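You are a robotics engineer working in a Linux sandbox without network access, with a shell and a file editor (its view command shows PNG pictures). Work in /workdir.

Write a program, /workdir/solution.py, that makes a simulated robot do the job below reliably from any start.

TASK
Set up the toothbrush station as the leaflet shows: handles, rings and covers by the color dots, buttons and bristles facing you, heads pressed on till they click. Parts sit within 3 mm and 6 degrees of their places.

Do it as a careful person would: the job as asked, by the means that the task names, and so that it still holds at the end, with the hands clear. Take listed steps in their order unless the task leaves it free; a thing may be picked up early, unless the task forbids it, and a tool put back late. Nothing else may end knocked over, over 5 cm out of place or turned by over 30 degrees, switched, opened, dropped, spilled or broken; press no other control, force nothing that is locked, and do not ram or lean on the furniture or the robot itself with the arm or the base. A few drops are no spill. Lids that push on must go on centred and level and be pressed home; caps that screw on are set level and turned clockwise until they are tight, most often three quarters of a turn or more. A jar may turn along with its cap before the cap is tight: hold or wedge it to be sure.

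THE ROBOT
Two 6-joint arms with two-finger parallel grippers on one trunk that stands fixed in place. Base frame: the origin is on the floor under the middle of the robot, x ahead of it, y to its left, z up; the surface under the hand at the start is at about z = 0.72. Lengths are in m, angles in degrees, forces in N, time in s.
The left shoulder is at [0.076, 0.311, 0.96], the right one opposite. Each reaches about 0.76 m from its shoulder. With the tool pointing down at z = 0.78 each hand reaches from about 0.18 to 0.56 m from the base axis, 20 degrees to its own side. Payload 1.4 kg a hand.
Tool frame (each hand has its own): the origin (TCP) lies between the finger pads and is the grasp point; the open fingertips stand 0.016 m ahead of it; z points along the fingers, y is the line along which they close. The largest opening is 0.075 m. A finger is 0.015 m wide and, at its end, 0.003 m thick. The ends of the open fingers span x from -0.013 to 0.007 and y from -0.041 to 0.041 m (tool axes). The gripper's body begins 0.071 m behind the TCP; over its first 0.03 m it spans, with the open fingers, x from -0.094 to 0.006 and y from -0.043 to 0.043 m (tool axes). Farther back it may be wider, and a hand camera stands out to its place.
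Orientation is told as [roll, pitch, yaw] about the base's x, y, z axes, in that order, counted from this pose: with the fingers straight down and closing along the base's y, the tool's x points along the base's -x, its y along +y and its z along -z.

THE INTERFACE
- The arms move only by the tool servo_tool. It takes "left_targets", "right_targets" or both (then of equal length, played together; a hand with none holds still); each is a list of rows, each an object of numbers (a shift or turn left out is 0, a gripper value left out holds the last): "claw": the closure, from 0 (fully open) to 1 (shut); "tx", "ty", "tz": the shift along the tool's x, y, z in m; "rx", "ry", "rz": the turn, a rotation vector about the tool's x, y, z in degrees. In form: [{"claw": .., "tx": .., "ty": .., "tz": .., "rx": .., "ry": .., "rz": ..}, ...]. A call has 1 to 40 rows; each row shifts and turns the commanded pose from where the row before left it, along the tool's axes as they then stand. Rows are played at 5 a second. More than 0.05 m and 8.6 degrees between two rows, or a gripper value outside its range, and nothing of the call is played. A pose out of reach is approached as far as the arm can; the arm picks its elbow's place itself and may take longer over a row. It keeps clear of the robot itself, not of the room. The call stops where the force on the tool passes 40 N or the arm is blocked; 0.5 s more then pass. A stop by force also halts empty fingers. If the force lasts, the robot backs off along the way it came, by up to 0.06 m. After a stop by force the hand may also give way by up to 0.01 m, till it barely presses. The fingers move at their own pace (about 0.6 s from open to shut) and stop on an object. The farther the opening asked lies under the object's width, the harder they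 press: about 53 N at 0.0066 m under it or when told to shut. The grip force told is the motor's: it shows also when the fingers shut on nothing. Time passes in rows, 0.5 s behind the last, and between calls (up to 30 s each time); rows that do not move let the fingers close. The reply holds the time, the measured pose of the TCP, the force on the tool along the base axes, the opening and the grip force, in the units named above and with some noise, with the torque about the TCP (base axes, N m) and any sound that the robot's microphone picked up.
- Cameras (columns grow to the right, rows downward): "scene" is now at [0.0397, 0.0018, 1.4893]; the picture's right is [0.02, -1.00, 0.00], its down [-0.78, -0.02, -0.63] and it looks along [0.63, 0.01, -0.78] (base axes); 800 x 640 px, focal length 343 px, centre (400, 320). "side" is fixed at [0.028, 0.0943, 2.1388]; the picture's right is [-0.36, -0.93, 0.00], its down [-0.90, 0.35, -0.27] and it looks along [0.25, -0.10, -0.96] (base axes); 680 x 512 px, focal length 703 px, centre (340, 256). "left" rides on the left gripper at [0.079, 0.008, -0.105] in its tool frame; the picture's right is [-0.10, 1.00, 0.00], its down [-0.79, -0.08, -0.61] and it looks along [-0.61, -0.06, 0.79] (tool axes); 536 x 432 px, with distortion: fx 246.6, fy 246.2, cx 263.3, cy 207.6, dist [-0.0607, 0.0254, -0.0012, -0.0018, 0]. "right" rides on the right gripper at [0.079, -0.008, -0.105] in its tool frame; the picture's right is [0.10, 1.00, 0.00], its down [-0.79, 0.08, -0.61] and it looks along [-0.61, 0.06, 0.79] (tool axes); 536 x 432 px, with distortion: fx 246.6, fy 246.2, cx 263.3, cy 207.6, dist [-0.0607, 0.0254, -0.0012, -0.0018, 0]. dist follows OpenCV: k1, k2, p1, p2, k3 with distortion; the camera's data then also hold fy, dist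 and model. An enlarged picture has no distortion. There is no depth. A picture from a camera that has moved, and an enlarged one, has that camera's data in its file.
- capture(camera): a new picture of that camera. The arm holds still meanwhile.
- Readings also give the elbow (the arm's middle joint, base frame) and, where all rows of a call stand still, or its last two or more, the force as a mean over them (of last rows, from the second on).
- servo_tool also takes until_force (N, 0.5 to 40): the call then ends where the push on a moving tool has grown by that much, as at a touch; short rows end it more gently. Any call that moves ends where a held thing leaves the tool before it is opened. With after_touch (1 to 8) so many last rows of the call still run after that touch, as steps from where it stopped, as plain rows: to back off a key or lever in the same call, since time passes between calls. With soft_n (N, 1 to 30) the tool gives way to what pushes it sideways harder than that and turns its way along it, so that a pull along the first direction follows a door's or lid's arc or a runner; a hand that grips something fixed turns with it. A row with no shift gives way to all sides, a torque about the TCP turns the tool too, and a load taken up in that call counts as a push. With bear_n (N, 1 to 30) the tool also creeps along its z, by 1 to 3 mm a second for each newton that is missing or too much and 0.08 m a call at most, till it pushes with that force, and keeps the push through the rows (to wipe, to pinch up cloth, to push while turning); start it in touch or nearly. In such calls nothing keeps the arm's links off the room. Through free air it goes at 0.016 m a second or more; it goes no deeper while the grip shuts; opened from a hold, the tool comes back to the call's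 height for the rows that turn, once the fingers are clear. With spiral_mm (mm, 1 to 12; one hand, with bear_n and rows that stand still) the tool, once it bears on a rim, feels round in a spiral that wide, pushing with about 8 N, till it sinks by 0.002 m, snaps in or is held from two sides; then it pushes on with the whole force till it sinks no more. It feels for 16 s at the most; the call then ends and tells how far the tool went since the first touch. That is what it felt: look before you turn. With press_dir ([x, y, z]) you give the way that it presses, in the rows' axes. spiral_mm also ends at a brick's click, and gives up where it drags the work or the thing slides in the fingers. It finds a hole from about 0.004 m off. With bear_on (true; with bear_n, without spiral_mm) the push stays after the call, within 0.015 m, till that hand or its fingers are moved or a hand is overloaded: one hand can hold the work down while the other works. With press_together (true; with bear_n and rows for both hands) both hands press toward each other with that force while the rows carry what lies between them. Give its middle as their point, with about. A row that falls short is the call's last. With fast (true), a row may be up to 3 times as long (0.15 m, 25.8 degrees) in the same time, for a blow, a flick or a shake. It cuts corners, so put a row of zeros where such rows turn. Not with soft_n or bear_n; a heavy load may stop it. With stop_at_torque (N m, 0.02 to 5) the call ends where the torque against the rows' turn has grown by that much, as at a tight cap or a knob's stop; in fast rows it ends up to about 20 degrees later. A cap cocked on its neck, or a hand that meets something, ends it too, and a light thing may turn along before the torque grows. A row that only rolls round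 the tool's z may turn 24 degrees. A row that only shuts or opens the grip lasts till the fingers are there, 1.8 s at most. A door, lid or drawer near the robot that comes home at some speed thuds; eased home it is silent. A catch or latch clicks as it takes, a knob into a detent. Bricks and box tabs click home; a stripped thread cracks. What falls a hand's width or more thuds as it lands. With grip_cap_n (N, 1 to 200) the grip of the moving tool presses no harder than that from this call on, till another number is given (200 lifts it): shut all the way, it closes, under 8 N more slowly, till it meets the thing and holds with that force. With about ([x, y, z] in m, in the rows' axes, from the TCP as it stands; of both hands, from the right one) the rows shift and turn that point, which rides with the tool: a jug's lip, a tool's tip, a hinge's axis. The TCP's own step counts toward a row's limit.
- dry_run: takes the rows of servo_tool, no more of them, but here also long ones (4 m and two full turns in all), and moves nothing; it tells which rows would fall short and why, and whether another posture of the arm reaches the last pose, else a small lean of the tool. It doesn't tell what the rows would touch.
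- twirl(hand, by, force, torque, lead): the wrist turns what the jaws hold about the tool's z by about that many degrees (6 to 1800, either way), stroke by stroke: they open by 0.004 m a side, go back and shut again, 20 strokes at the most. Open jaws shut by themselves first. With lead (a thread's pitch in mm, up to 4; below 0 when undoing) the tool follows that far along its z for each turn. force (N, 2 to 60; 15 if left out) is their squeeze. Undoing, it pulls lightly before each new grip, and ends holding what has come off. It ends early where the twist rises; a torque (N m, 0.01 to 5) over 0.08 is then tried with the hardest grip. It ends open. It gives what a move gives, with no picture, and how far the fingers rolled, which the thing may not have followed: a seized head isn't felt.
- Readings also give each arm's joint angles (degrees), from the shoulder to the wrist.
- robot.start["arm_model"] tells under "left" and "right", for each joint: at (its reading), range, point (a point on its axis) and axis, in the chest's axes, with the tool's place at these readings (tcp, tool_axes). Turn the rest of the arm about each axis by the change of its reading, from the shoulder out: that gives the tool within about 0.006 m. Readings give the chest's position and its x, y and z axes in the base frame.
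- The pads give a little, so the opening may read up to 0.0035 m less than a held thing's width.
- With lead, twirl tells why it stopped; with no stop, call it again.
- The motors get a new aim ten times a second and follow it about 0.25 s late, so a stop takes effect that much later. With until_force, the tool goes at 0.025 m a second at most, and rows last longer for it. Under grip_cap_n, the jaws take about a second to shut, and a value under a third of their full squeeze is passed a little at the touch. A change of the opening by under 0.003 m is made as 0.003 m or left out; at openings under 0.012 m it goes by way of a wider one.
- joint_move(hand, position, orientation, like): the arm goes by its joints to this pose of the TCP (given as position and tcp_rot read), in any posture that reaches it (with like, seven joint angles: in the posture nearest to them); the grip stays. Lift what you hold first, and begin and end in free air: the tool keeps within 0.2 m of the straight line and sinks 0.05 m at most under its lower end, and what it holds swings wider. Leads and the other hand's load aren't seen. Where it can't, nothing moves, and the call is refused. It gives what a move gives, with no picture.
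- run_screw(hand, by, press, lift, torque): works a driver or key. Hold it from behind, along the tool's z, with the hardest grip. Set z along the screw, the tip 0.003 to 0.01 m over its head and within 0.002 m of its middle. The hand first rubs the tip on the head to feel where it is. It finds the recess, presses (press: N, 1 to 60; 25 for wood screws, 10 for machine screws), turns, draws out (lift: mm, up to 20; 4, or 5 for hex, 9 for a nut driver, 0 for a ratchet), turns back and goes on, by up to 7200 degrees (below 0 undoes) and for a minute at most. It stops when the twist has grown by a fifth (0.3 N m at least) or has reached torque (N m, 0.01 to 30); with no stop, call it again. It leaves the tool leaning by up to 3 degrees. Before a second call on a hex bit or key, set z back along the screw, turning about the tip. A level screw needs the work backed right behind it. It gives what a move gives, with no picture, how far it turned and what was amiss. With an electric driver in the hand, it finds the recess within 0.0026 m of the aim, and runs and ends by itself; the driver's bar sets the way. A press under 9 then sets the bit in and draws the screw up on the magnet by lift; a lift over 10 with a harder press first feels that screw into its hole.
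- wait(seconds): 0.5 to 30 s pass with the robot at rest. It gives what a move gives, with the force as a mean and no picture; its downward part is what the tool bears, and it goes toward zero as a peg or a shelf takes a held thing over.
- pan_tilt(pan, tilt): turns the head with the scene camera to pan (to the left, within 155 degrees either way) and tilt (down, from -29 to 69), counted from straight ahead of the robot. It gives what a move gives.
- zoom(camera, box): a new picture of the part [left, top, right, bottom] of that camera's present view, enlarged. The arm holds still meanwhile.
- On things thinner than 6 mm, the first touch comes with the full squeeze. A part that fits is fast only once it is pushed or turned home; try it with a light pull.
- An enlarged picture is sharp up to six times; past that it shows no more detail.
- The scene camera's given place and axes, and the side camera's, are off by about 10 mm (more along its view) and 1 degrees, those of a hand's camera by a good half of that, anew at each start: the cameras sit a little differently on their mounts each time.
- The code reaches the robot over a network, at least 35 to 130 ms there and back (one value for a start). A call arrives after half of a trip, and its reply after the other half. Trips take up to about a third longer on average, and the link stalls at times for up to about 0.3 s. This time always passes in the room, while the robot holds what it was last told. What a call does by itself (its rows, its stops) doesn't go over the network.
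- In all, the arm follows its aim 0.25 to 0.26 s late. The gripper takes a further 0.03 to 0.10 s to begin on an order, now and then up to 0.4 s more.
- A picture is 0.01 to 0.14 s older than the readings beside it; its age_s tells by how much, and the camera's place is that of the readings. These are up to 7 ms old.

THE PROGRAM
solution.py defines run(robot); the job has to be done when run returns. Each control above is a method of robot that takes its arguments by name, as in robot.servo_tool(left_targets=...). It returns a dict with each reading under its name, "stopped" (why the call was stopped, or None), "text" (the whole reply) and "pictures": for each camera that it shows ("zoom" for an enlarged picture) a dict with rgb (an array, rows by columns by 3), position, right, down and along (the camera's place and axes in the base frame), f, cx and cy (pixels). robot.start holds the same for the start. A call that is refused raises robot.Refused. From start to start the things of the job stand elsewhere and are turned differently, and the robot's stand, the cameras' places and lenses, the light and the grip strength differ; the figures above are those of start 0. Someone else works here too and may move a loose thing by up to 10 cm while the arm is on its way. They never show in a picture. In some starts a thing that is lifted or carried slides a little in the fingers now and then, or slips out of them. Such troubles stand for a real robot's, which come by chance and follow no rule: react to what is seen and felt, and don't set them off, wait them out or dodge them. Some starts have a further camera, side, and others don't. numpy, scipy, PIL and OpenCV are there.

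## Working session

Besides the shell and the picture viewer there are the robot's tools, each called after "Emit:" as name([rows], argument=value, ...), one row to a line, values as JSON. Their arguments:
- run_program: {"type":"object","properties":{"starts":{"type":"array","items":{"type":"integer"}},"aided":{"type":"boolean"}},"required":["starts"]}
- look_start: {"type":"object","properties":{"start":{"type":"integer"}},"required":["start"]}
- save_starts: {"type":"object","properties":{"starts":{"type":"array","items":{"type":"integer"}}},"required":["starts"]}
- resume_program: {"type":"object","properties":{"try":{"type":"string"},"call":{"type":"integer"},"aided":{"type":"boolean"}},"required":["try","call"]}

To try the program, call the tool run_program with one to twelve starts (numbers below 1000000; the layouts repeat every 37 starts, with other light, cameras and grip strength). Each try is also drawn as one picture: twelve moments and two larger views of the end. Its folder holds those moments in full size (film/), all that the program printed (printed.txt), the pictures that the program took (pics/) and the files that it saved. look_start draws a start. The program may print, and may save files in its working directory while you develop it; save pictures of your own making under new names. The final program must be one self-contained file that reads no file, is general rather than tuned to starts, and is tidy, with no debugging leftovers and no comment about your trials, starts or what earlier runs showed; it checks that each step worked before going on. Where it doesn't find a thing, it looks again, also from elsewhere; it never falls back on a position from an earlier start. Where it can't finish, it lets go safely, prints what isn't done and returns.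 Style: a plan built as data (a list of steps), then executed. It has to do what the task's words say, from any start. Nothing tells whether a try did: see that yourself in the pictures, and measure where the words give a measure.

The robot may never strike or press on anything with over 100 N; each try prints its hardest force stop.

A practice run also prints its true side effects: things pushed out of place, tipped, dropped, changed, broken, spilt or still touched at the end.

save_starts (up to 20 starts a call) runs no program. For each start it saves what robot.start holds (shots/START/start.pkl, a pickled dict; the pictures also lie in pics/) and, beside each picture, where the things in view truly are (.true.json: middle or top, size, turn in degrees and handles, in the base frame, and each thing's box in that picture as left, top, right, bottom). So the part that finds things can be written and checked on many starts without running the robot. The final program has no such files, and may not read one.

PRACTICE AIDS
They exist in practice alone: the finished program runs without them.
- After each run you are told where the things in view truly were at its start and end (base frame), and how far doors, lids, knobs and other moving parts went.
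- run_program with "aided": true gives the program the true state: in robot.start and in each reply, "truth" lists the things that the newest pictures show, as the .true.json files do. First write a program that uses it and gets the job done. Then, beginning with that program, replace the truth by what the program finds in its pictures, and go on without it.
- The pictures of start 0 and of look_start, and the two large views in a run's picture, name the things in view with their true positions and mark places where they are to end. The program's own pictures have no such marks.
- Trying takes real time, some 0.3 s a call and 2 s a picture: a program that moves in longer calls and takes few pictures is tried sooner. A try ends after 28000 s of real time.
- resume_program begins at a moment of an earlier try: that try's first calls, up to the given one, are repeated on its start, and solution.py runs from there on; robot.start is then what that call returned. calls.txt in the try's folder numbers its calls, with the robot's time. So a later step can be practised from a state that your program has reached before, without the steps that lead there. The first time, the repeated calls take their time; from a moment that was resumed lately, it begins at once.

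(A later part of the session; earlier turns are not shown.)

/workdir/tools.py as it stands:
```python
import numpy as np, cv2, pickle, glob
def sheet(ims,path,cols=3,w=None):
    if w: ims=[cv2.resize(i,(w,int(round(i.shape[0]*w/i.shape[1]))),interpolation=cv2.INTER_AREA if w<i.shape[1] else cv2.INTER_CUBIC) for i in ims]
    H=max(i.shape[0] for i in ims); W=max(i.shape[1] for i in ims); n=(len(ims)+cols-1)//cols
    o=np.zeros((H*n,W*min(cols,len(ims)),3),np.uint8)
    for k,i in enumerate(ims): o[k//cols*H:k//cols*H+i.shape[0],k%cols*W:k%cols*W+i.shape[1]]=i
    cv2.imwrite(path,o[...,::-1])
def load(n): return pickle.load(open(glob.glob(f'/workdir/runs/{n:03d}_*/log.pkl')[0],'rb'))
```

```bash
cd /workdir && cat src/60_scene.py; cat lg.py lk.py dv.py
```

```text
# ---------------------------------------------------------------- what stands where

TABLE_HEIGHT = 720.0
HEAD_AIMS = ((0, 62), (0, 45), (25, 55), (-25, 55))
MAT = ((-100.5, 196), (-396, 396))
SUPPORTS = ((0.0, (-65, 65), (-130, 130)), (MAT_Z, (-104, 200), (-400, 400)), (TABLE_Z, (-999, 999), (-999, 999)))
MAT_HALVES = [corners((-130, 330), ys, (TABLE_Z, 20)) for ys in ((20, 480), (-480, -20))]
TABLE_HALVES = [corners((-170, 560), ys, (TABLE_Z, 20)) for ys in ((0, 620), (-620, 0))]
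HEADINGS = turn(Z, np.arange(0, 360, 15))
RESTS = {"upright": pose()[None], "lying": HEADINGS @ turn(Y, 90),
         "leaning": HEADINGS @ turn(Y, 45), "upside down": turn(X, 180)[None]}
# For each way to rest: the doubt of height, tilt and heading, and how much less likely it is.
REST_DOUBTS = {"upright": (1, 0.7, 0, 0), "lying": (1, 3, 8, 0.08),
               "leaning": (5, 12, 12, 0.15), "upside down": (1, 0.7, 0, 0.08)}
LEAFLET_LEAN = turn(Y, 29)


def fixtures():
    """The table with its basket, the mat, the station and the leaflet (origin at its foot)."""
    basket = (101, 388), (-603, -420), (TABLE_Z, 24)
    table = Frame(pieces=[block("wood", (-162, 578), (-600, 600), (-70, TABLE_Z), edges=False),
                          block("paper", *basket, edges=False)],
                  solids=[box((-165, 600), (-620, 620), (-120, TABLE_Z), slack=4), box(*basket)])
    mat = Frame(pieces=[block("mat", *MAT, (MAT_Z - 0.1, MAT_Z))],
                solids=[box(*SUPPORTS[1][1:], (-60, MAT_Z), slack=4)])
    station = Frame(pieces=station_pieces(), solids=[box(*SUPPORTS[0][1:], (-60, 0), slack=3)])
    sheet = corners((0, 0.1), (-211, 211), (0, 307))
    leaflet = Frame(shift(230, 0, TABLE_Z), pieces=[Piece("paper", apply(LEAFLET_LEAN, sheet))],
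                    solids=[box((-1, 60), (-214, 214), (0, 310)).moved(LEAFLET_LEAN)])
    return table, mat, station, leaflet


class Scene:
    """The robot's picture of the table, and the ways to keep it true."""

    def __init__(self, robot):
        self.robot = robot
        self.arms = [Arm(robot, name) for name in SIDES]
        self.table, self.mat, self.station, self.leaflet = self.fixtures = fixtures()
        self.stands = []
        self.parts = [Part(sort, colour) for sort in KINDS for colour in
                      (BRUSH_COLOURS if sort in ("handle", "ring", "cover") else [None] * (4 if sort == "head" else 1))]
        self.head, self.dots = Frame(), {}
        self.lenses = {arm.name: arm.lens for arm in self.arms}
        self.cameras = {"scene": self.head} | {arm.name: arm.camera for arm in self.arms}
        self.gains = dict.fromkeys(self.cameras, np.ones(3, np.float32))
        self.stand_at(shift(-350, 0, TABLE_Z - TABLE_HEIGHT))

    def stand_at(self, base):
        self.base = base
        for arm in self.arms:
            arm.base = base
            arm.refresh()

    def seen(self):
        return [part for part in self.parts if part.state != "unseen"]

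    def bodies(self):
        """Everything that shows in pictures."""
        limbs = [limb for arm in self.arms for limb in arm.links + arm.fingers if limb.pieces]
        return [*self.fixtures, *self.seen(), *limbs]

    def obstacles(self, arm, but=()):
        things = [thing for thing in (*self.fixtures, *self.stands, *self.seen()) if thing not in but]
        return [solid for thing in things for solid in thing.placed_solids()] + arm.trunk()

    def other(self, arm):
        return next(other for other in self.arms if other is not arm)

    def holder(self):
        return next((arm for arm in self.arms if arm.held), None)

    def view_of(self, camera, picture):
        return View(balanced(picture["rgb"], self.gains[camera]), picture["f"],
                    (picture["cx"] - 0.5, picture["cy"] - 0.5), self.cameras[camera])

    def picture(self, camera, points=None, margin=12.0):
        """A picture that holds the points, as much enlarged as they allow; all the view without."""
        lens = self.lenses[camera]
        size = np.array(lens["rgb"].shape[1::-1], float)
        middle, half = size / 2, size / 2
        if points is not None:
            local = apply(inverse(self.cameras[camera].world()), points)
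            depth = np.maximum(local[:, 2:], 20)
            pixels = lens["f"] * local[:, :2] / depth + (lens["cx"], lens["cy"])
            spare = margin * lens["f"] / np.median(depth)
            low, high = np.clip(pixels.min(0) - spare, 0, size), np.clip(pixels.max(0) + spare, 0, size)
            half = half * np.clip(max((high - low) / size), 1 / 6, 1)
            middle = np.clip((low + high) / 2, half, size - half)
        reply = self.robot.zoom(camera=camera, box=np.r_[middle - half, middle + half].tolist())
        return self.view_of(camera, reply["pictures"]["zoom"])

    def balance(self, camera, view):
        """Correct a camera's colour cast by the mat's known colour."""
        evidence = Evidence(view, self.bodies())
        shown = evidence.view.image[evidence.known == COLOURS.index("mat")]
        if len(shown) > 300:
            tint = np.median(shown, 0)
            gain = np.clip(MAT_TINT * tint.mean() / tint, 0.8, 1.25).astype(np.float32)
            self.gains[camera], view.image = self.gains[camera] * gain, balanced(view.image, gain)

    @staticmethod
    def slide(body, evidence, reach):
        """Slide a body along its level to where its colours show best; returns the area that agrees."""
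        anchor = body.local[:3, 3]
        offset, score, _ = evidence.match(body, reach)
        body.local = pose(body.local[:3, :3], evidence.view.on_level(evidence.view.project(anchor) + offset, anchor[2]))
        return score

    def find_station(self):
        """Find the station with the head's camera and make it the origin; False if it doesn't show."""
        for pan, tilt in HEAD_AIMS:
            self.robot.pan_tilt(pan=pan, tilt=tilt)
            self.robot.wait(seconds=0.5)
            self.lenses["scene"] = self.robot.capture(camera="scene")["pictures"]["scene"]
            told = camera_pose(self.lenses["scene"])
            self.head.local = self.base @ told
            view = self.picture("scene")
            evidence, guesses = Evidence(view, []), []
            for yaw in range(-30, 31, 6):
                guess = Frame(turn(Z, yaw), pieces=self.station.pieces + self.mat.pieces)
                self.slide(guess, evidence, 300)
                guesses.append((self.slide(guess, evidence, 40), guess.local))
            self.head.reset(inverse(max(guesses, key=lambda guess: guess[0])[1]) @ self.head.local, 10, 1)
            self.head.doubt(10, (0, 0, 3), about=apply(inverse(self.head.local), np.zeros(3)))
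            self.balance("scene", view)
            marks = [self.station, self.mat]
            fit([view], marks, [self.head], marks, 30)
            self.head.doubt(3, 0.3)
            views = [view, self.picture("scene", self.station.points())]
            if fit(views, marks, [self.head], marks, 5)[self.station][0] > 0.6:
                found = self.head.local @ inverse(told)
                level = turn(Z, heading_of(found))
                self.stand_at(shift(*self.head.local[:3, 3] - apply(level, told[:3, 3])) @ level)
                self.read_dots(views[1])
                self.find_leaflet(view)
                return True
        return False

    def read_dots(self, view):
        spots = view.project(np.array([apply(shift(DOT_ROW, y), circle(3, 0, 12)) for y in BRUSH_PLACES]))
        colours = np.median(view.sample(spots), 1)[:, None]
        hues = cv2.cvtColor(colours, cv2.COLOR_RGB2HSV)[..., 0]
        places, choices = linear_sum_assignment(abs(wrap(hues - COLOUR_TABLE[:len(BRUSH_COLOURS), 0])))
        self.dots = {BRUSH_COLOURS[choice]: BRUSH_PLACES[place] for place, choice in zip(places, choices)}

    def find_leaflet(self, view):
        evidence = Evidence(view, [self.table, self.mat, self.station])
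        for reach in (120, 30):
            self.slide(self.leaflet, evidence, reach)
        self.leaflet.doubt((15, 15, 1), (0.2, 2, 3))
        fit([view], [self.leaflet], [self.leaflet], self.fixtures, 25)

    def lay(self, part, orientation, view, pixel):
        """Put a part, turned so, on whatever lies behind a pixel, with its middle on that pixel."""
        centred = orientation @ shift(z=-part.kind.height / 2)
        part.local = centred
        above = -part.points()[:, 2].min() + part.kind.peg * (not part.touched)
        for level, xs, ys in SUPPORTS:
            middle = view.on_level(pixel, level + above)
            if xs[0] < middle[0] < xs[1] and ys[0] < middle[1] < ys[1]:
                break
        part.local = shift(*middle) @ centred

    def best_rest(self, part, evidence, pixel, orientations, reach):
        """Lay a part near a pixel in that of the orientations which its colours speak for most."""
        guesses = []
        for orientation in orientations:
            self.lay(part, orientation, evidence.view, pixel)
            offset, score, _ = evidence.match(part, reach)
            guesses.append((score, pixel + offset, orientation))
        score, pixel, orientation = max(guesses, key=lambda guess: guess[0])
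        self.lay(part, orientation, evidence.view, pixel)
        return score, pixel, orientation

    def explain(self, part, views, evidence, seed):
        """How well the part explains a patch of colour, and its likeliest pose there with its doubt."""
        kind, bodies, found = part.kind, self.bodies() + [part], [(0, None, None)]
        rolls = turn(Z, np.arange(0, kind.period or 1, 15))
        guesses = {rest: self.best_rest(part, evidence, seed, RESTS[rest], 8 + kind.height / 2) for rest in kind.rests}
        most = max(score for score, *_ in guesses.values())
        for rest, (score, pixel, orientation) in guesses.items():
            if score < max(40, 0.4 * most):
                continue
            self.best_rest(part, evidence, pixel, orientation @ rolls, 8)
            height, tilt, heading, rarity = REST_DOUBTS[rest]
            part.reset(part.local, (3, 3, height), (tilt, tilt, heading), about=Z * kind.height / 2)
            part.doubt(0, (0, 0, 10 * bool(kind.period)), axes=part.local)
            share, length = fit(views, [part], [part], bodies, 6)[part]
            _, score, area = evidence.match(part)
            merit = share * min(1, length / 40) * np.clip(score / max(most, 0.6 * area), 0, 1) - rarity
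            note(part, rest, share, length, score / max(area, 40), score / most, merit)
            found.append((merit, part.local, part.covariance))
        return max(found, key=lambda guess: guess[0])

    def find(self, alike, views, evidences):
        """Look for unseen parts that look alike, wherever their colours show."""
        found = []
        for evidence in evidences:
            for seed in evidence.seeds(alike[0], 2 + 2 * len(alike)):
                merit, local, covariance = self.explain(alike[0], views, evidence, seed)
                if merit > 0.35:
                    found.append((merit, local, covariance))
                if len(alike) == 1 and merit > 0.7:
                    break
        taken = []
        for _, local, covariance in sorted(found, key=lambda guess: -guess[0]):
            middle = apply(local, Z * alike[0].kind.height / 2)
            if len(taken) < len(alike) and all(norm(part.middle() - middle) > 20 for part in taken):
                part = alike[len(taken)]
                part.local, part.covariance, part.state = local, covariance, "loose"
                taken.append(part)
                for evidence in evidences:
                    evidence.include(part)

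    def is_gone(self, part, views):
        outlines = [Outline(view, part, self.bodies()) for view in views]
        outlines = [outline for outline in outlines if len(outline.points) >= 8]
        for outline in outlines:
            outline.search(3)
        share, length = support(outlines, 2.0)
        return length > 30 and share < 0.45

    def survey(self, views, forget=True):
        """Look for the unseen parts and for loose ones that the views show to be gone.

        Returns those that were gone and don't show elsewhere; unless forgotten, they stay as they were.
        """
        gone = {part: (part.parent, part.local, part.covariance) for part in self.parts
                if part.state == "loose" and self.is_gone(part, views)}
        for part in gone:
            part.lose()
        missing = [part for part in self.parts if part.state == "unseen"]
        if missing:
            evidences = [Evidence(view, self.bodies()) for view in views]
            for _, alike in groupby(missing, lambda part: (part.sort, part.sort == "head" or part.colour)):
                self.find(list(alike), views, evidences)
        note("survey", self, views, gone, missing)
        lost = [part for part in gone if part.state == "unseen"]
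        if not forget:
            for part in lost:
                part.parent, part.local, part.covariance = gone[part]
                part.state = "loose"
        return lost

    def overview(self, regions=MAT_HALVES, forget=True):
        return self.survey([self.picture("scene", region, 0) for region in regions], forget)

    def look(self, arm, parts, points, reach, overhead=False, marks=()):
        """Correct where the hand and the parts are by new pictures.

        Returns the share of the first part's outline that they bear out; 0 if they don't match.
        """
        views = [self.picture(camera, points) for camera in [arm.name] + ["scene"] * overhead]
        free, targets, bodies = [arm.tool, *parts], [self.station, *parts, *marks], self.bodies()
        before = [(frame.local, frame.covariance) for frame in free]
        note("looking", self, arm, views, parts, marks, reach)
        for widening in (1, 3):
            shares = fit(views, targets, free, bodies, reach * widening)
            note("look", views, targets, bodies, shares, free, before)
            (share, length), (station_share, station_length) = shares[parts[0]], shares[self.station]
            if share > 0.3 and length > 15 and (station_share > 0.5 or station_length < 60):
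                arm.learn()
                return share
            for frame, (local, covariance) in zip(free, before):
                frame.local, frame.covariance = local, covariance * 9
        for frame, (_, covariance) in zip(free, before):
            frame.covariance = covariance
        return 0.0

    def calibrate_camera(self, arm):
        """Find how the hand's camera sits on its mount, from pictures of the fingers."""
        shots = []
        for opening in (25, 60):
            arm.grip(opening)
            arm.rest()
            tips = apply(arm.tool.world(), corners((-30, 10), (-45, 45), (-30, 20)))
            shots.append((self.picture(arm.name, tips), [Frame(finger.local, arm.tool, finger.pieces) for finger in arm.fingers]))
        for reach, doubt in ((14, (7, 0.7)), (3, (3, 0.5))):
            arm.camera.reset(arm.camera.local, *doubt)
            shares = [fit([view], fingers, [arm.camera], fingers + [arm.tool], reach) for view, fingers in shots]
        note("camera", arm, shares)
        if min(share for found in shares for share, _ in found.values()) < 0.35:
            raise Trouble(f"the {arm.name} camera doesn't show its fingers")

    def calibrate_arm(self, arm):
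        """Find where the hand is, from a picture of the station."""
        view, marks, bodies = self.picture(arm.name, self.station.points(), 70), [self.station, self.mat], self.bodies()
        guess = Frame(pieces=self.station.pieces + self.mat.pieces)
        self.slide(guess, Evidence(view, arm.fingers), 80)
        arm.tool.local = inverse(guess.local) @ arm.tool.local
        prior = arm.tool.covariance
        for reach in (20, 4):
            arm.tool.covariance = prior
            arm.tool.doubt(3, 0.3)
            shares = fit([view], marks, [arm.tool], bodies, reach)
        note("look", [view], marks, bodies, shares, [arm.tool], [(arm.tool_at(arm.joints), prior)])
        if shares[self.station][0] < 0.6:
            arm.refresh()
            return False
        arm.tool.doubt(0.3, 0.05)
        arm.learn()
        self.balance(arm.name, view)
        return True


"""dev: compact log: python lg.py RUN [from [to]]"""
import sys,glob,re
f=glob.glob(f'/workdir/runs/{sys.argv[1]}*/log.txt')[0]; lo=int(sys.argv[2]) if len(sys.argv)>2 else 0; hi=int(sys.argv[3]) if len(sys.argv)>3 else 1e9
run=[];n=0
def flush():
    global run
    if run: print('       settle x%d'%(len(run)),re.search(r'\[.*?\]',run[0]).group(),'->',re.search(r'\[.*?\]',run[-1]).group())
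    run=[]
for l in open(f):
    l=l.rstrip(); k=re.match(r'\s*(\d+)\s+\d+s ',l)
    if k: n=int(k.group(1))
    if not lo<=n<=hi: continue
    if ' settle ' in l: run.append(l); continue
    flush()
    if k or not re.match(r'(left|right|chest|head pan)[_ ,]',l): print(re.sub(r' +',' ',l)[:230])
flush()
"""dev: sheet of looks: python lk.py RUN cols size name..."""
import sys,glob,cv2,numpy as np
from tools import sheet
d=glob.glob(f'/workdir/runs/{sys.argv[1]}*')[0]; cols,size=int(sys.argv[2]),int(sys.argv[3]); ims=[]
for n in sys.argv[4:]:
    a,_,b=n.partition('_')
    for f in sorted(glob.glob(f'{d}/looks/{int(a):04d}_{b or "*"}.jpg')):
        i=cv2.imread(f)[...,::-1].copy(); i=cv2.resize(i,None,fx=size/i.shape[1],fy=size/i.shape[1],interpolation=cv2.INTER_AREA); cv2.putText(i,f[-10:-4],(4,14),0,.5,(255,255,0),1); ims.append(i)
sheet(ims,'/workdir/tmp/a.png',cols)
"""dev helpers on top of main.py"""
import sys; sys.path.insert(0,'/workdir')
import main as m
from main import *
from tools import sheet, load
import pickle,time
np.set_printoptions(suppress=True,linewidth=200,precision=2)
def overlay(view,targets,bodies,k=2,crop=True,pad=25):
    im=cv2.resize(np.clip(view.image,0,255).astype(np.uint8),None,fx=k,fy=k,interpolation=cv2.INTER_CUBIC); P=[]
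    for b in targets:
        o=Outline(view,b,bodies)
        if len(o.points)<4: continue
        o.search(1.); sl=np.maximum(1.,.35*o.scale); off,r,_=o.choose(np.zeros(len(o.points)),sl[:,None]); P.append(o.pixels)
        for u,a,rr,s in zip((o.pixels+.5)*k-.5,off,r,sl):
            cv2.circle(im,tuple(np.round(u*16).astype(int)),18,(0,255,0) if abs(a)<s and rr>.15 else (255,0,255),-1,cv2.LINE_AA,4)
    if crop and P:
        P=np.vstack(P); a=np.maximum(P.min(0)-pad,0).astype(int)*k; b=(P.max(0)+pad).astype(int)*k; im=im[a[1]:b[1],a[0]:b[0]]
    return im
def fitsheet(ims,path='/workdir/tmp/a.png',cols=4,size=470):
    o=[]
    for i in ims:
        s=size/max(i.shape[:2]); o.append(cv2.resize(i,None,fx=s,fy=s,interpolation=cv2.INTER_AREA if s<1 else cv2.INTER_CUBIC))
    sheet(o,path,cols)
def old_view(l,M):
    """view from old logs; M in metres, base frame of start 0"""
    p=l['pic']; M=M.copy(); M[:3,3]=(M[:3,3]-[.4045,-.0195,.766])*1e3
    return View(p['rgb'].astype(np.float32),p['f'],(p['cx']-.5,p['cy']-.5),Frame(M))
```

```bash
cd /workdir && cat src/30_shapes.py src/32_kinds.py src/35_colour.py src/40_fitting.py src/45_seeking.py
```

```text
MAT_Z, TABLE_Z, HOLE_DEPTH = -30.0, -42.0, 22.0
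BRUSH_ROW, DOT_ROW, FRONT_ROW = 30.0, 7.0, -36.0
BRUSH_PLACES = (93.0, 31.0, -31.0, -93.0)
FRONT_PLACES = {"tube": 95.0, "floss": 30.0, "timer": -34.0, "cup": -93.0}
FACING_ROBOT = turn(Y, -90)


def station_pieces():
    pieces = [block("white", (-65, 65), (-130, 130), (-0.1, 0)),
              block("hole", (-64, 64), (-129, 129), (MAT_Z, -1), edges=False)]
    for y in BRUSH_PLACES:
        pieces += [disc("hole", 13.5, shift(BRUSH_ROW, y)), disc("dot", 6, shift(DOT_ROW, y))]
    for kind, radius in (("tube", 14.5), ("timer", 10.5), ("cup", 17.5)):
        pieces.append(disc("hole", radius, shift(FRONT_ROW, FRONT_PLACES[kind])))
    slot = corners((-8.75, 8.75), (-20.75, 20.75), (0,))
    return pieces + [mark("hole", slot, shift(FRONT_ROW, FRONT_PLACES["floss"]))]


def handle_pieces(colour):
    return [lathe(colour, (0, 11.9), (1.1, 13), (2, 13)),
            lathe("white", (2, 13), (26, 13)),
            lathe(colour, (26, 13), (98.5, 13), (120.7, 10.6), (122, 9.8)),
            lathe("white", (122, 4.2), (128, 4.2), (128.5, 3.7), facets=24),
            lathe("steel", (128.5, 2), (145.5, 2), (146.8, 0.8), facets=16),
            disc("white", 5, shift(-13.55, 0, 84) @ FACING_ROBOT),
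            disc("white", 3, shift(-13.55, 0, 68) @ FACING_ROBOT)]


def ring_pieces(colour):
    return [lathe(colour, (0, 9.6), (0.4, 10), (5.6, 10), (6, 9.6)),
            disc("hole", 5.3, shift(z=6)), disc("hole", 5.3, turn(X, 180))]


def rounded_block(xs, ys, zs, radius):
    inner = corners(*[(low + radius, high - radius) for low, high in (xs, ys, zs)])
    outward = unit(corners((-1, 0, 1), (-1, 0, 1), (-1, 0, 1)))
    points = (inner[:, None] + radius * outward).reshape(-1, 3)
    return points[ConvexHull(points).vertices]


def head_pieces(_):
    return [lathe("white", (0, 6.6), (0.7, 7.25), (12.2, 7.25), (20, 6)),
            lathe("white", (20, 6), (47, 3.55)),
            Piece("white", rounded_block((-1, 4.65), (-5.55, 5.55), (44, 66), 2.2)),
            block("bristle", (-7.8, -1), (-3.9, 3.9), (48.2, 63.9))]


def cover_pieces(colour):
    return [lathe(colour, (0, 12.5), (28, 12.5), (31, 10.5)), disc("hole", 9.9, turn(X, 180))]


def tube_pieces(_):
    waist, crimp = circle(1, 62) * (8.4, 17, 1), corners((-0.4, 0.4), (-20.6, 20.6), (99.5,))
    return [lathe("orange", (0, 13.2), (0.8, 14), (24, 14)),
            Piece("white", np.vstack([circle(13.5, 24), waist])), Piece("white", np.vstack([waist, crimp]))]


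def floss_pieces(_):
    return [Piece("purple", np.vstack([corners((-7.85, 7.85), (-19.7, 19.7), (0, 45)),
                                       corners((-7.6, 7.6), (-16.4, 16.4), (49.8,))]))]


def timer_pieces(_):
    return [lathe("red", (0, 9.1), (0.9, 10), (8, 10)), lathe("red", (62, 10), (69.1, 10), (70, 9.1)),
            lathe("sand", (8, 6), (24, 6), (35, 0.8), facets=16)]


def cup_pieces(_):
    return [lathe("teal", (0, 16.5), (0.5, 17), (24, 17)), lathe("teal", (24, 17), (48, 20.1)),
            disc("hole", 18.55, shift(z=48))]


# Cross-sections of a finger: z, front x, back x, inner y and outer y, counted from the pad.
FINGER = np.array([[15.6, 5, -5, 0, 2.2], [15.2, 6.1, -7.7, 0, 2.76], [-10.5, 5.8, -27.4, 0.47, 7.57],
                   [-30, 6.3, -46.7, 2.1, 14.9], [-45, 6.4, -67, 2.8, 21], [-54, 6.4, -94, 3, 24],
                   [-70, 6.4, -94, 3, 24]])
WIDEST = 75.0


def finger_pieces(side):
    cuts = [corners((front, back), (side * inner, side * outer), (z,)) for z, front, back, inner, outer in FINGER]
    return [Piece("dark", np.vstack(cuts[:3])), Piece("dark", np.vstack(cuts[2:4])),
            Piece("dark", np.vstack(cuts[3:5]), edges=False), Piece("dark", np.vstack(cuts[4:]), edges=False)]


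def finger_balls(side):
    rows, z = [], 14.7
    while z > -68:
        front, back, inner, outer = (np.interp(-z, -FINGER[:, 0], column) for column in FINGER[:, 1:].T)
        radius, y = (outer - inner) / 2, side * (outer + inner) / 2
        rows.append(ball_row((front - radius, y, z), (back + radius, y, z), radius * 1.1, max(4, radius * 1.1)))
        z -= max(3.5, radius * 1.1)
    return np.vstack(rows)


def link_pieces():
    """Rough hulls of the links and the gripper's body, which hide things from the cameras."""
    def hull(*spans):
        return block("dark", *spans, edges=False)
    return [[], [hull((-42, 42), (-48, 48), (-40, 305))], [hull((-102, 30), (-42, 42), (-30, 280))],
            [hull((-48, 48), (-42, 42), (-36, 110))], [hull((-48, 48), (-36, 36), (-36, 50))], [],
            [hull((-95, 7), (-46, 46), (-100, -62)), hull((-95, -12), (-32, 32), (-170, -100)),
             hull((-14, 72), (-12, 12), (-130, -116)), hull((72, 106), (-22, 22), (-135, -108))]]


def link_balls(side):
    """Balls around the forearm, the wrist, and the gripper's body with its camera, by link."""
    body = [ball_row((x, -35, -79.5), (x, 35, -79.5), 10.5, 12) for x in np.linspace(-86, -2, 8)]
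    body += [ball_row((-44, 0, -108), (-44, 0, -165), 31, 15), ball_row((-77, -7, -101), (-77, 7, -101), 18),
             ball_row((-14, 5 * side, -122), (72, 5 * side, -122), 7), [[86, 7 * side, -116, 19]]]
    return {2: ball_row((-60, 0, 40), (-60, 0, 245), 44), 3: ball_row((0, 0, 0), (0, 0, 74), 50),
            6: np.vstack(body)}


# ---------------------------------------------------------------- the parts

@dataclass(frozen=True)
class Kind:
    """What is known of a kind of part.  Its origin is the middle of its lower end."""

    pieces: object
    solids: tuple
    period: float                       # turn about its axis that changes nothing; 0 if round
    holds: tuple                        # heights at which the pads take it, best first
    squeeze: float
    seat: float = -HOLE_DEPTH           # height of its origin over the station's top or a handle's foot
    gate: float = HOLE_DEPTH            # how far over its seat it has to be lined up
    play: float = 0.6                   # how well it has to be lined up there
    flats: float = 15.0                 # angle between the directions that the fingers may close along
    bites: tuple = (10, 7, 5)           # how far the fingertips may reach past the hold
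    pitch: float = 25.0                 # best lean of the fingers from its axis
    weight: float = 0.1
    stand: Solid = None                 # the rails or the peg that it is laid out on
    peg: float = 0.0                    # how high that holds it over the mat
    rests: tuple = ("upright", "lying", "leaning", "upside down")

    @property
    def height(self):
        return max(solid.at[2, 3] + solid.half[2] for solid in self.solids)

    @property
    def hover(self):
        """How far over its seat it is clear of what takes it."""
        return max(self.gate, (SHAFT_TOP - self.seat) * (self.seat > 0)) + 14


SHOULDER_TOP, COLLAR_TOP, SHAFT_TOP = 122.0, 128.5, 146.8
BUTTONS = (58, 95)
KINDS = {
    "handle": Kind(handle_pieces, (rod(13, 0, SHOULDER_TOP), rod(4.5, SHOULDER_TOP, SHAFT_TOP)), 360,
                   (68, 76, 60, 52, 44, 108), 40, pitch=55, weight=0.8, stand=box((10, 85), (-26, 26), (0, 4), slack=7)),
    "tube": Kind(tube_pieces, (rod(14, 0, 40), box((-11, 11), (-18, 18), (40, 66), 8), box((-7, 7), (-20.6, 20.6), (66, 99.5))),
                 180, (48, 56), 14, flats=90, pitch=35, weight=0.3),
    "cup": Kind(cup_pieces, (rod(20.1, 0, 48),), 0, (41,), 10, play=0.5),
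    "floss": Kind(floss_pieces, (box((-7.9, 7.9), (-19.7, 19.7), (0, 49.8)),), 180, (41,), 20, play=0.45, flats=90),
    "timer": Kind(timer_pieces, (rod(10, 0, 70),), 0, (66, 56), 18),
    "cover": Kind(cover_pieces, (rod(12.5, 0, 31),), 0, (19,), 14, COLLAR_TOP + 38, 28, play=0.8),
    "head": Kind(head_pieces, (rod(8, 0, 66),), 360, (18,), 45, COLLAR_TOP, SHAFT_TOP - COLLAR_TOP,
                 pitch=5, stand=rod(3, 0, 15, slack=4)),
    "ring": Kind(ring_pieces, (rod(10, 0, 6),), 0, (3.5,), 14, SHOULDER_TOP, COLLAR_TOP - SHOULDER_TOP,
                 bites=(3.5, 2), pitch=20, stand=rod(5, 0, 14, slack=4), peg=8, rests=("upright", "leaning")),
}


class Part(Frame):
    """One thing to set up.  Its state is "unseen", "loose", "held" or "placed"."""

    def __init__(self, sort, colour=None):
        self.sort, self.colour, self.kind = sort, colour, KINDS[sort]
        super().__init__(pieces=self.kind.pieces(colour), solids=self.kind.solids)
        self.state, self.touched = "unseen", False

    def __str__(self):
        return f"the {self.colour} {self.sort}" if self.colour else f"the {self.sort}"

    def middle(self):
        return apply(self.world(), Z * self.kind.height / 2)

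    def spin(self, degrees):
        """Turn the model about its axis; the doubt stays as it lies in the world."""
        both = np.kron(np.eye(2), turn(Z, degrees)[:3, :3])
        self.local, self.covariance = self.local @ turn(Z, degrees), both.T @ self.covariance @ both

    def lose(self):
        self.attach(None)
        self.state = "unseen"

    def movable(self):
        """Whether it may be set aside: what still waits on its peg or rails had better stay there."""
        return self.state == "loose" and (self.touched or self.kind.stand is None)


# ---------------------------------------------------------------- colours

# Hue, its half width, and the ranges of saturation and brightness under neutral light.
PALETTE = {
    "blue": (212, 13, 0.37, 2, 25, 999), "green": (128, 24, 0.27, 2, 25, 999),
    "pink": (341, 16, 0.22, 0.55, 25, 999), "yellow": (50, 9, 0.52, 2, 25, 999),
    "purple": (264, 24, 0.20, 2, 25, 999), "red": (5, 10, 0.51, 2, 25, 999),
    "teal": (173, 13, 0.37, 2, 20, 999), "orange": (25, 10, 0.53, 2, 25, 999),
    "white": (0, 999, -1, 0.155, 68, 999), "steel": (0, 999, -1, 0.17, 35, 999),
    "bristle": (204, 17, 0.04, 0.58, 40, 999), "sand": (43, 10, 0.33, 0.54, 40, 999),
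    "dark": (0, 999, -1, 0.24, -99, 92), "hole": (0, 999, -1, 2, -99, 135),
    "dot": (0, 999, 0.2, 2, 40, 999), "mat": (172, 24, 0.11, 0.33, 25, 175),
    "wood": (36, 11, 0.18, 0.47, 60, 999), "paper": (0, 999, -1, 0.2, 100, 999),
}
COLOURS = list(PALETTE)
BRUSH_COLOURS = COLOURS[:4]
COLOUR_TABLE = np.array(list(PALETTE.values()), np.float32)
MAT_TINT = np.array([0.87, 1.08, 1.05])


def balanced(image, gains):
    """The image under channel gains, such that what was overexposed stays so."""
    return np.minimum(image * (gains / gains.min()), 255)


def membership(colours, kinds, shade=0.0):
    """How well RGB values (rows, columns, 3) fit the palette entries of their rows or cells.

    Glare shifts the hue of colours, and light from the wooden table warms neutral ones.
    In full shade, they may be as dark as they like.
    """
    hue, saturation, value = np.moveaxis(cv2.cvtColor(np.maximum(colours, 1), cv2.COLOR_RGB2HSV), -1, 0)
    middle, width, pale, vivid, dim, bright = np.moveaxis(COLOUR_TABLE[kinds], -1, 0)
    glare = np.clip((value - 246) / 8, 0, 1)
    warmth = (width > 180) * np.clip(2 - abs(wrap(hue - 32)) / 20, 0, 1)
    saturation = saturation * (1 - 0.45 * warmth) * value / (value + 12 * shade)
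    dim = dim - shade * (dim + 15).clip(0)
    margins = [(width + 15 * glare - abs(wrap(hue - middle))) / 7, (saturation - pale + 0.08 * glare) / 0.08,
               (vivid - saturation) / 0.08, (value - dim) / 30, (bright - value) / 40]
    return np.clip(0.5 + np.min(margins, 0), 0, 1)


# ---------------------------------------------------------------- fitting outlines

class View:
    """An undistorted picture and the frame of the camera that took it."""

    def __init__(self, image, focal, centre, frame):
        self.image, self.focal, self.centre, self.frame = image, focal, np.asarray(centre), frame
        self.size = np.array(image.shape[1::-1])

    def local(self, points):
        return apply(inverse(self.frame.world()), points)

    def pixels(self, local):
        return self.focal * local[..., :2] / np.maximum(local[..., 2:], 1e-3) + self.centre

    def project(self, points):
        return self.pixels(self.local(points))

    def rays(self, pixels):
        flat = (np.asarray(pixels, float) - self.centre) / self.focal
        return unit(np.concatenate([flat, np.ones_like(flat[..., :1])], -1)) @ self.frame.world()[:3, :3].T

    def on_level(self, pixels, z):
        eye, rays = self.frame.world()[:3, 3], self.rays(pixels)
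        return eye + rays * (z - eye[2]) / rays[..., 2:]

    def contains(self, pixels, border=0):
        return ((pixels >= border) & (pixels <= self.size - 1 - border)).all(-1)

    def sample(self, pixels):
        return cv2.remap(self.image, pixels.astype(np.float32), None, cv2.INTER_CUBIC,
                         borderMode=cv2.BORDER_REPLICATE)

    def shade(self, local):
        """How deep points lie in the shadow between the fingers, if this is a hand's view."""
        away = norm(apply(self.frame.local, local) - (-15, 0, -40))
        return np.clip((70 - away) / 35, 0, 1) * (self.frame.parent is not None)


def first_hits(view, pixels, bodies):
    """Distance to, and colour of, the nearest modelled surface behind each pixel."""
    depth, colour = np.full(len(pixels), np.inf), np.full(len(pixels), -1)
    eye, rays = view.frame.world()[:3, 3], view.rays(pixels)
    for body in bodies:
        world = body.world()
        own_eye, own_rays = apply(inverse(world), eye), rays @ world[:3, :3]
        for piece in body.pieces:
            if piece.shows(own_eye):
                entry = piece.entry(own_eye, own_rays)
                colour[entry < depth] = COLOURS.index(piece.colour)
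                depth = np.minimum(depth, entry)
    return depth, colour


class Outline:
    """Points on the visible outline of a body in a view, and the edges found near them."""

    SPACING = 5.0
    STEP_ASIDE = 0.7

    def __init__(self, view, body, bodies):
        self.view, self.body = view, body
        to_view = inverse(view.frame.world()) @ body.world()
        eye = inverse(to_view)[:3, 3]
        found = [self.along(piece, eye) for piece in body.pieces if piece.edges and piece.shows(eye)]
        points, outward, inside, spacing = (np.concatenate(column) for column in zip(*found))
        local = apply(to_view, points)
        pixels = view.pixels(local)
        keep = np.flatnonzero((local[:, 2] > 15) & view.contains(pixels, 4))
        normals = unit((outward[keep] @ to_view[:3, :3].T)[:, :2])
        aside = normals * (self.STEP_ASIDE * view.focal / local[keep, 2:])
        depth, colour = first_hits(view, np.vstack([pixels[keep] - aside, pixels[keep] + aside]), bodies)
        depth, colour, distance = depth.reshape(2, -1), colour.reshape(2, -1), norm(local[keep])
        seen = (colour[0] == inside[keep]) & (colour[1] != inside[keep])
        seen &= (depth[0] > distance - 14) & (depth[1] > distance - 4)
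        keep = keep[seen]
        self.points, self.pixels, self.normals = points[keep], pixels[keep], normals[seen]
        self.inside, self.spacing = inside[keep], spacing[keep]
        self.scale, self.shade = view.focal / local[keep, 2], view.shade(local[keep])

    def along(self, piece, eye):
        start = piece.points[piece.rim(eye)]
        end = np.roll(start, -1, 0)
        a, b = unit(start - eye), unit(end - eye)
        arc = np.r_[0, np.cumsum(norm(b - a))]
        distance = norm(piece.centre - eye)
        step = max(self.SPACING / self.view.focal, 0.6 / distance, arc[-1] / 160)
        count = int(arc[-1] / step) + 4
        at = np.interp((np.arange(count) + 0.5) * arc[-1] / count, arc, np.arange(len(arc)))
        side, share = at.astype(int), (at % 1)[:, None]
        outward = unit(np.cross(a, b))[side]
        outward *= -np.sign(outward @ (piece.points.mean(0) - eye))[:, None]
        return (start[side] + share * (end - start)[side], outward,
                np.full(count, COLOURS.index(piece.colour)), np.full(count, arc[-1] / count * distance))

    def search(self, reach):
        """Rate every place within reach (mm) across the outline as the body's edge."""
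        self.reach = max(2.5, reach * np.median(self.scale))
        step = max(0.5, self.reach / 14)
        lag = max(1, round(0.9 / step))
        gap = max(lag, round(2.0 / step))
        count = int(self.reach / step) + 1
        across = np.arange(-count - gap, count + gap + 1) * step
        line = self.pixels[:, None] + across[:, None] * self.normals[:, None]
        tangent = (self.normals[:, ::-1] * (0.8, -0.8))[:, None]
        profile = (self.view.sample(line + tangent) + self.view.sample(line - tangent)) / 2
        middle = np.arange(gap, len(across) - gap)
        change = profile[:, middle + lag] - profile[:, middle - lag]
        contrast = norm(change)
        member = membership(profile, self.inside[:, None], self.shade[:, None])
        fitting = (0.1 + member[:, middle - gap]) * (1.1 - 0.7 * member[:, middle + gap]) / 1.21
        before, peak, after = contrast[:, :-2], contrast[:, 1:-1], contrast[:, 2:]
        is_peak = (peak >= before) & (peak > after) & self.view.contains(line[:, middle[1:-1]], 2)
        nudge = 0.5 * (before - after) / np.minimum(before - 2 * peak + after, -1e-6)
        self.offsets = across[middle[1:-1]] + step * nudge * is_peak
        self.rating = is_peak * fitting[:, 1:-1] * peak ** 2 / (peak ** 2 + 18.0 ** 2) * (peak / 60) ** 0.2
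        self.polarity = np.tanh(change[:, 1:-1].sum(-1) / (peak + 1))

    def best_shift(self):
        """How far across itself the outline moves under the best shift in the picture."""
        steps = np.linspace(-self.reach, self.reach, 29)
        near = np.exp(-0.5 * ((self.offsets[:, None] - steps[:, None]) / (self.reach / 12)) ** 2)
        rated = (near * self.rating[:, None]).max(-1)
        shifts = np.stack(np.meshgrid(steps, steps), -1).reshape(-1, 2)
        shifts = shifts[norm(shifts) <= self.reach]
        moved = shifts @ self.normals.T
        index = np.rint((moved + self.reach) / (steps[1] - steps[0])).astype(int)
        total = rated[np.arange(len(rated)), index].sum(1) * (1 - 0.15 * norm(shifts) / self.reach)
        return moved[np.argmax(total)]

    def linearise(self, free):
        """How far the outline has moved across itself, and its derivatives by the frames."""
        world = apply(self.body.world(), self.points)
        local = self.view.local(world)
        moved = np.sum((self.view.pixels(local) - self.pixels) * self.normals, 1)
        slope = np.c_[self.normals, -np.sum(self.normals * local[:, :2], 1) / local[:, 2]]
        slope = (slope * self.view.focal / local[:, 2:]) @ self.view.frame.world()[:3, :3].T
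        jacobian = np.zeros((len(world), 6 * len(free) + 1))
        for index, frame in enumerate(free):
            sign = (frame in self.body.chain()) - (frame in self.view.frame.chain())
            if sign:
                at = frame.world()
                own = sign * slope @ at[:3, :3]
                lever = np.radians(np.cross(apply(inverse(at), world), own))
                jacobian[:, 6 * index:6 * index + 6] = np.c_[own, lever]
        return moved, jacobian

    def choose(self, expected, width):
        """The likeliest edge near the expected offsets: its offset, rating and polarity."""
        score = self.rating * np.exp(-0.5 * ((self.offsets - expected[:, None]) / width) ** 2)
        pick = np.arange(len(score)), score.argmax(1)
        return self.offsets[pick], self.rating[pick], self.polarity[pick]

    def noise(self):
        return np.hypot(0.3, 0.1 * self.scale)


def fit(views, targets, free, bodies, reach=4.0):
    """Move the free frames, as far as their doubt allows, till the targets' outlines lie on edges.

    Returns for each target the share of its visible outline that does, and that outline's length.
    """
    start = [frame.local.copy() for frame in free]
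    prior = np.zeros((6 * len(free) + 1,) * 2)
    prior[-1, -1] = 1 / 0.3 ** 2
    for index, frame in enumerate(free):
        part = slice(6 * index, 6 * index + 6)
        prior[part, part] = np.linalg.inv(frame.covariance + 1e-6 * np.eye(6))
    state, information, first = np.zeros(len(prior)), prior, True
    while True:
        outlines = [Outline(view, body, bodies) for view in views for body in targets]
        outlines = [outline for outline in outlines if len(outline.points) >= 4]
        for outline in outlines:
            outline.search(reach)
        for narrowing in (0.35, 0.25, 0.18, 0.14):
            information, pull = prior.copy(), -prior @ state
            for outline in outlines:
                moved, jacobian = outline.linearise(free)
                expected = outline.best_shift() if first and reach > 2 else moved
                width = np.maximum(outline.reach * narrowing, 2 * outline.noise())
                offset, rating, polarity = outline.choose(expected, width[:, None])
                jacobian[:, -1] = polarity
                weight = rating / (1 + (2 * (offset - expected) / width) ** 2) ** 2
                weight *= np.minimum(1, outline.spacing / 4) / outline.noise() ** 2
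                information += jacobian.T @ (jacobian * weight[:, None])
                pull += jacobian.T @ (weight * (offset - moved - polarity * state[-1]))
            state += np.linalg.solve(information, pull)
            for index, frame in enumerate(free):
                frame.local = start[index] @ from_twist(state[6 * index:6 * index + 6])
            first = False
        if reach <= 1.0:
            break
        reach = max(1.0, reach / 2.5)
    covariance = np.linalg.inv(information)
    for index, frame in enumerate(free):
        frame.covariance = covariance[6 * index:6 * index + 6, 6 * index:6 * index + 6]
    return {body: support([outline for outline in outlines if outline.body is body]) for body in targets}


def support(outlines, tolerance=0.35):
    """The share of the outlines that lies within the tolerance (mm) of an edge, and their length."""
    good, length = 0.0, 1e-6
    for outline in outlines:
        moved, _ = outline.linearise([])
        slack = np.maximum(1.0, tolerance * outline.scale)
        offset, rating, _ = outline.choose(moved, slack[:, None])
        good += outline.spacing @ ((abs(offset - moved) < slack) * np.minimum(1, rating / 0.3))
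        length += outline.spacing.sum()
    return good / length, length


# ---------------------------------------------------------------- seeking by colour

class Evidence:
    """A coarse copy of a view; it tells where a colour shows that the known bodies don't explain."""

    def __init__(self, view, bodies):
        image = cv2.resize(view.image, None, fx=0.5, fy=0.5, interpolation=cv2.INTER_AREA)
        self.view = View(image, view.focal / 2, (view.centre - 0.5) / 2, view.frame)
        self.depth, self.known = np.full(image.shape[:2], np.inf), np.full(image.shape[:2], -1)
        self.fits, self.explained = {}, np.zeros(image.shape[:2], np.float32)
        for body in bodies:
            self.include(body)

    def render(self, body):
        """The window of the picture around a body, and the body's depth and colour in it."""
        pixels = self.view.project(body.points())
        left, top = np.clip(pixels.min(0), 0, self.view.size - 1).astype(int)
        right, bottom = np.clip(pixels.max(0) + 2, 1, self.view.size).astype(int)
        grid = np.stack(np.meshgrid(np.arange(left, right), np.arange(top, bottom)), -1)
        depth, colour = first_hits(self.view, grid.reshape(-1, 2), [body])
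        return np.s_[top:bottom, left:right], depth.reshape(grid.shape[:2]), colour.reshape(grid.shape[:2])

    def include(self, body):
        window, depth, colour = self.render(body)
        nearer = depth < self.depth[window]
        self.depth[window][nearer], self.known[window][nearer] = depth[nearer], colour[nearer]
        self.explained[window][nearer] = membership(self.view.image[window], colour)[nearer]

    def surplus(self, colour):
        """From 1 where the colour shows unexplained to -1 where what is known shows instead."""
        if colour not in self.fits:
            self.fits[colour] = membership(self.view.image, colour)
        fits = self.fits[colour]
        return fits - np.maximum(self.explained, 0.3 * (1 - fits))

    def match(self, body, reach=0):
        """The body's best shift in the picture, within reach (mm).

        Returns that shift, the area that then speaks for the body, and the area of it in view.
        """
        (rows, columns), depth, colour = self.render(body)
        shown = depth < self.depth[rows, columns] + 10
        if not shown.any():
            return np.zeros(2), 0.0, 0.0
        cell = np.median(depth[shown]) / self.view.focal
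        margin = int(reach / cell)
        region = np.s_[rows.start:rows.stop + 2 * margin, columns.start:columns.stop + 2 * margin]
        scores = sum(cv2.matchTemplate(np.pad(self.surplus(index), margin)[region],
                                       (shown & (colour == index)).astype(np.float32), cv2.TM_CCORR)
                     for index in np.unique(colour[shown]))
        _, score, _, best = cv2.minMaxLoc(scores)
        return np.subtract(best, margin), score * cell ** 2, shown.sum() * cell ** 2

    def seeds(self, part, count):
        """Pixels around which the part's colours show on the mat, the table or the station."""
        ground = np.isin(self.known, [COLOURS.index(name) for name in ("mat", "wood", "white", "dot")])
        own = {COLOURS.index(piece.colour) for piece in part.pieces if piece.colour not in ("hole", "steel")}
        shows = ground * np.max([self.surplus(colour) for colour in own], 0).clip(0)
        if not ground.any():
            return []
        cell = np.median(self.depth[ground]) / self.view.focal
        size = max(part.kind.height, 20) / cell
        seeds = []
        while len(seeds) < count:
            _, peak, _, seed = cv2.minMaxLoc(cv2.GaussianBlur(shows, (0, 0), size / 5))
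            if peak * 2 * np.pi * (size * cell / 5) ** 2 < 25:
                break
            seeds.append(seed)
            cv2.circle(shows, seed, int(0.75 * size), 0, -1)
        return np.array(seeds, float)
```

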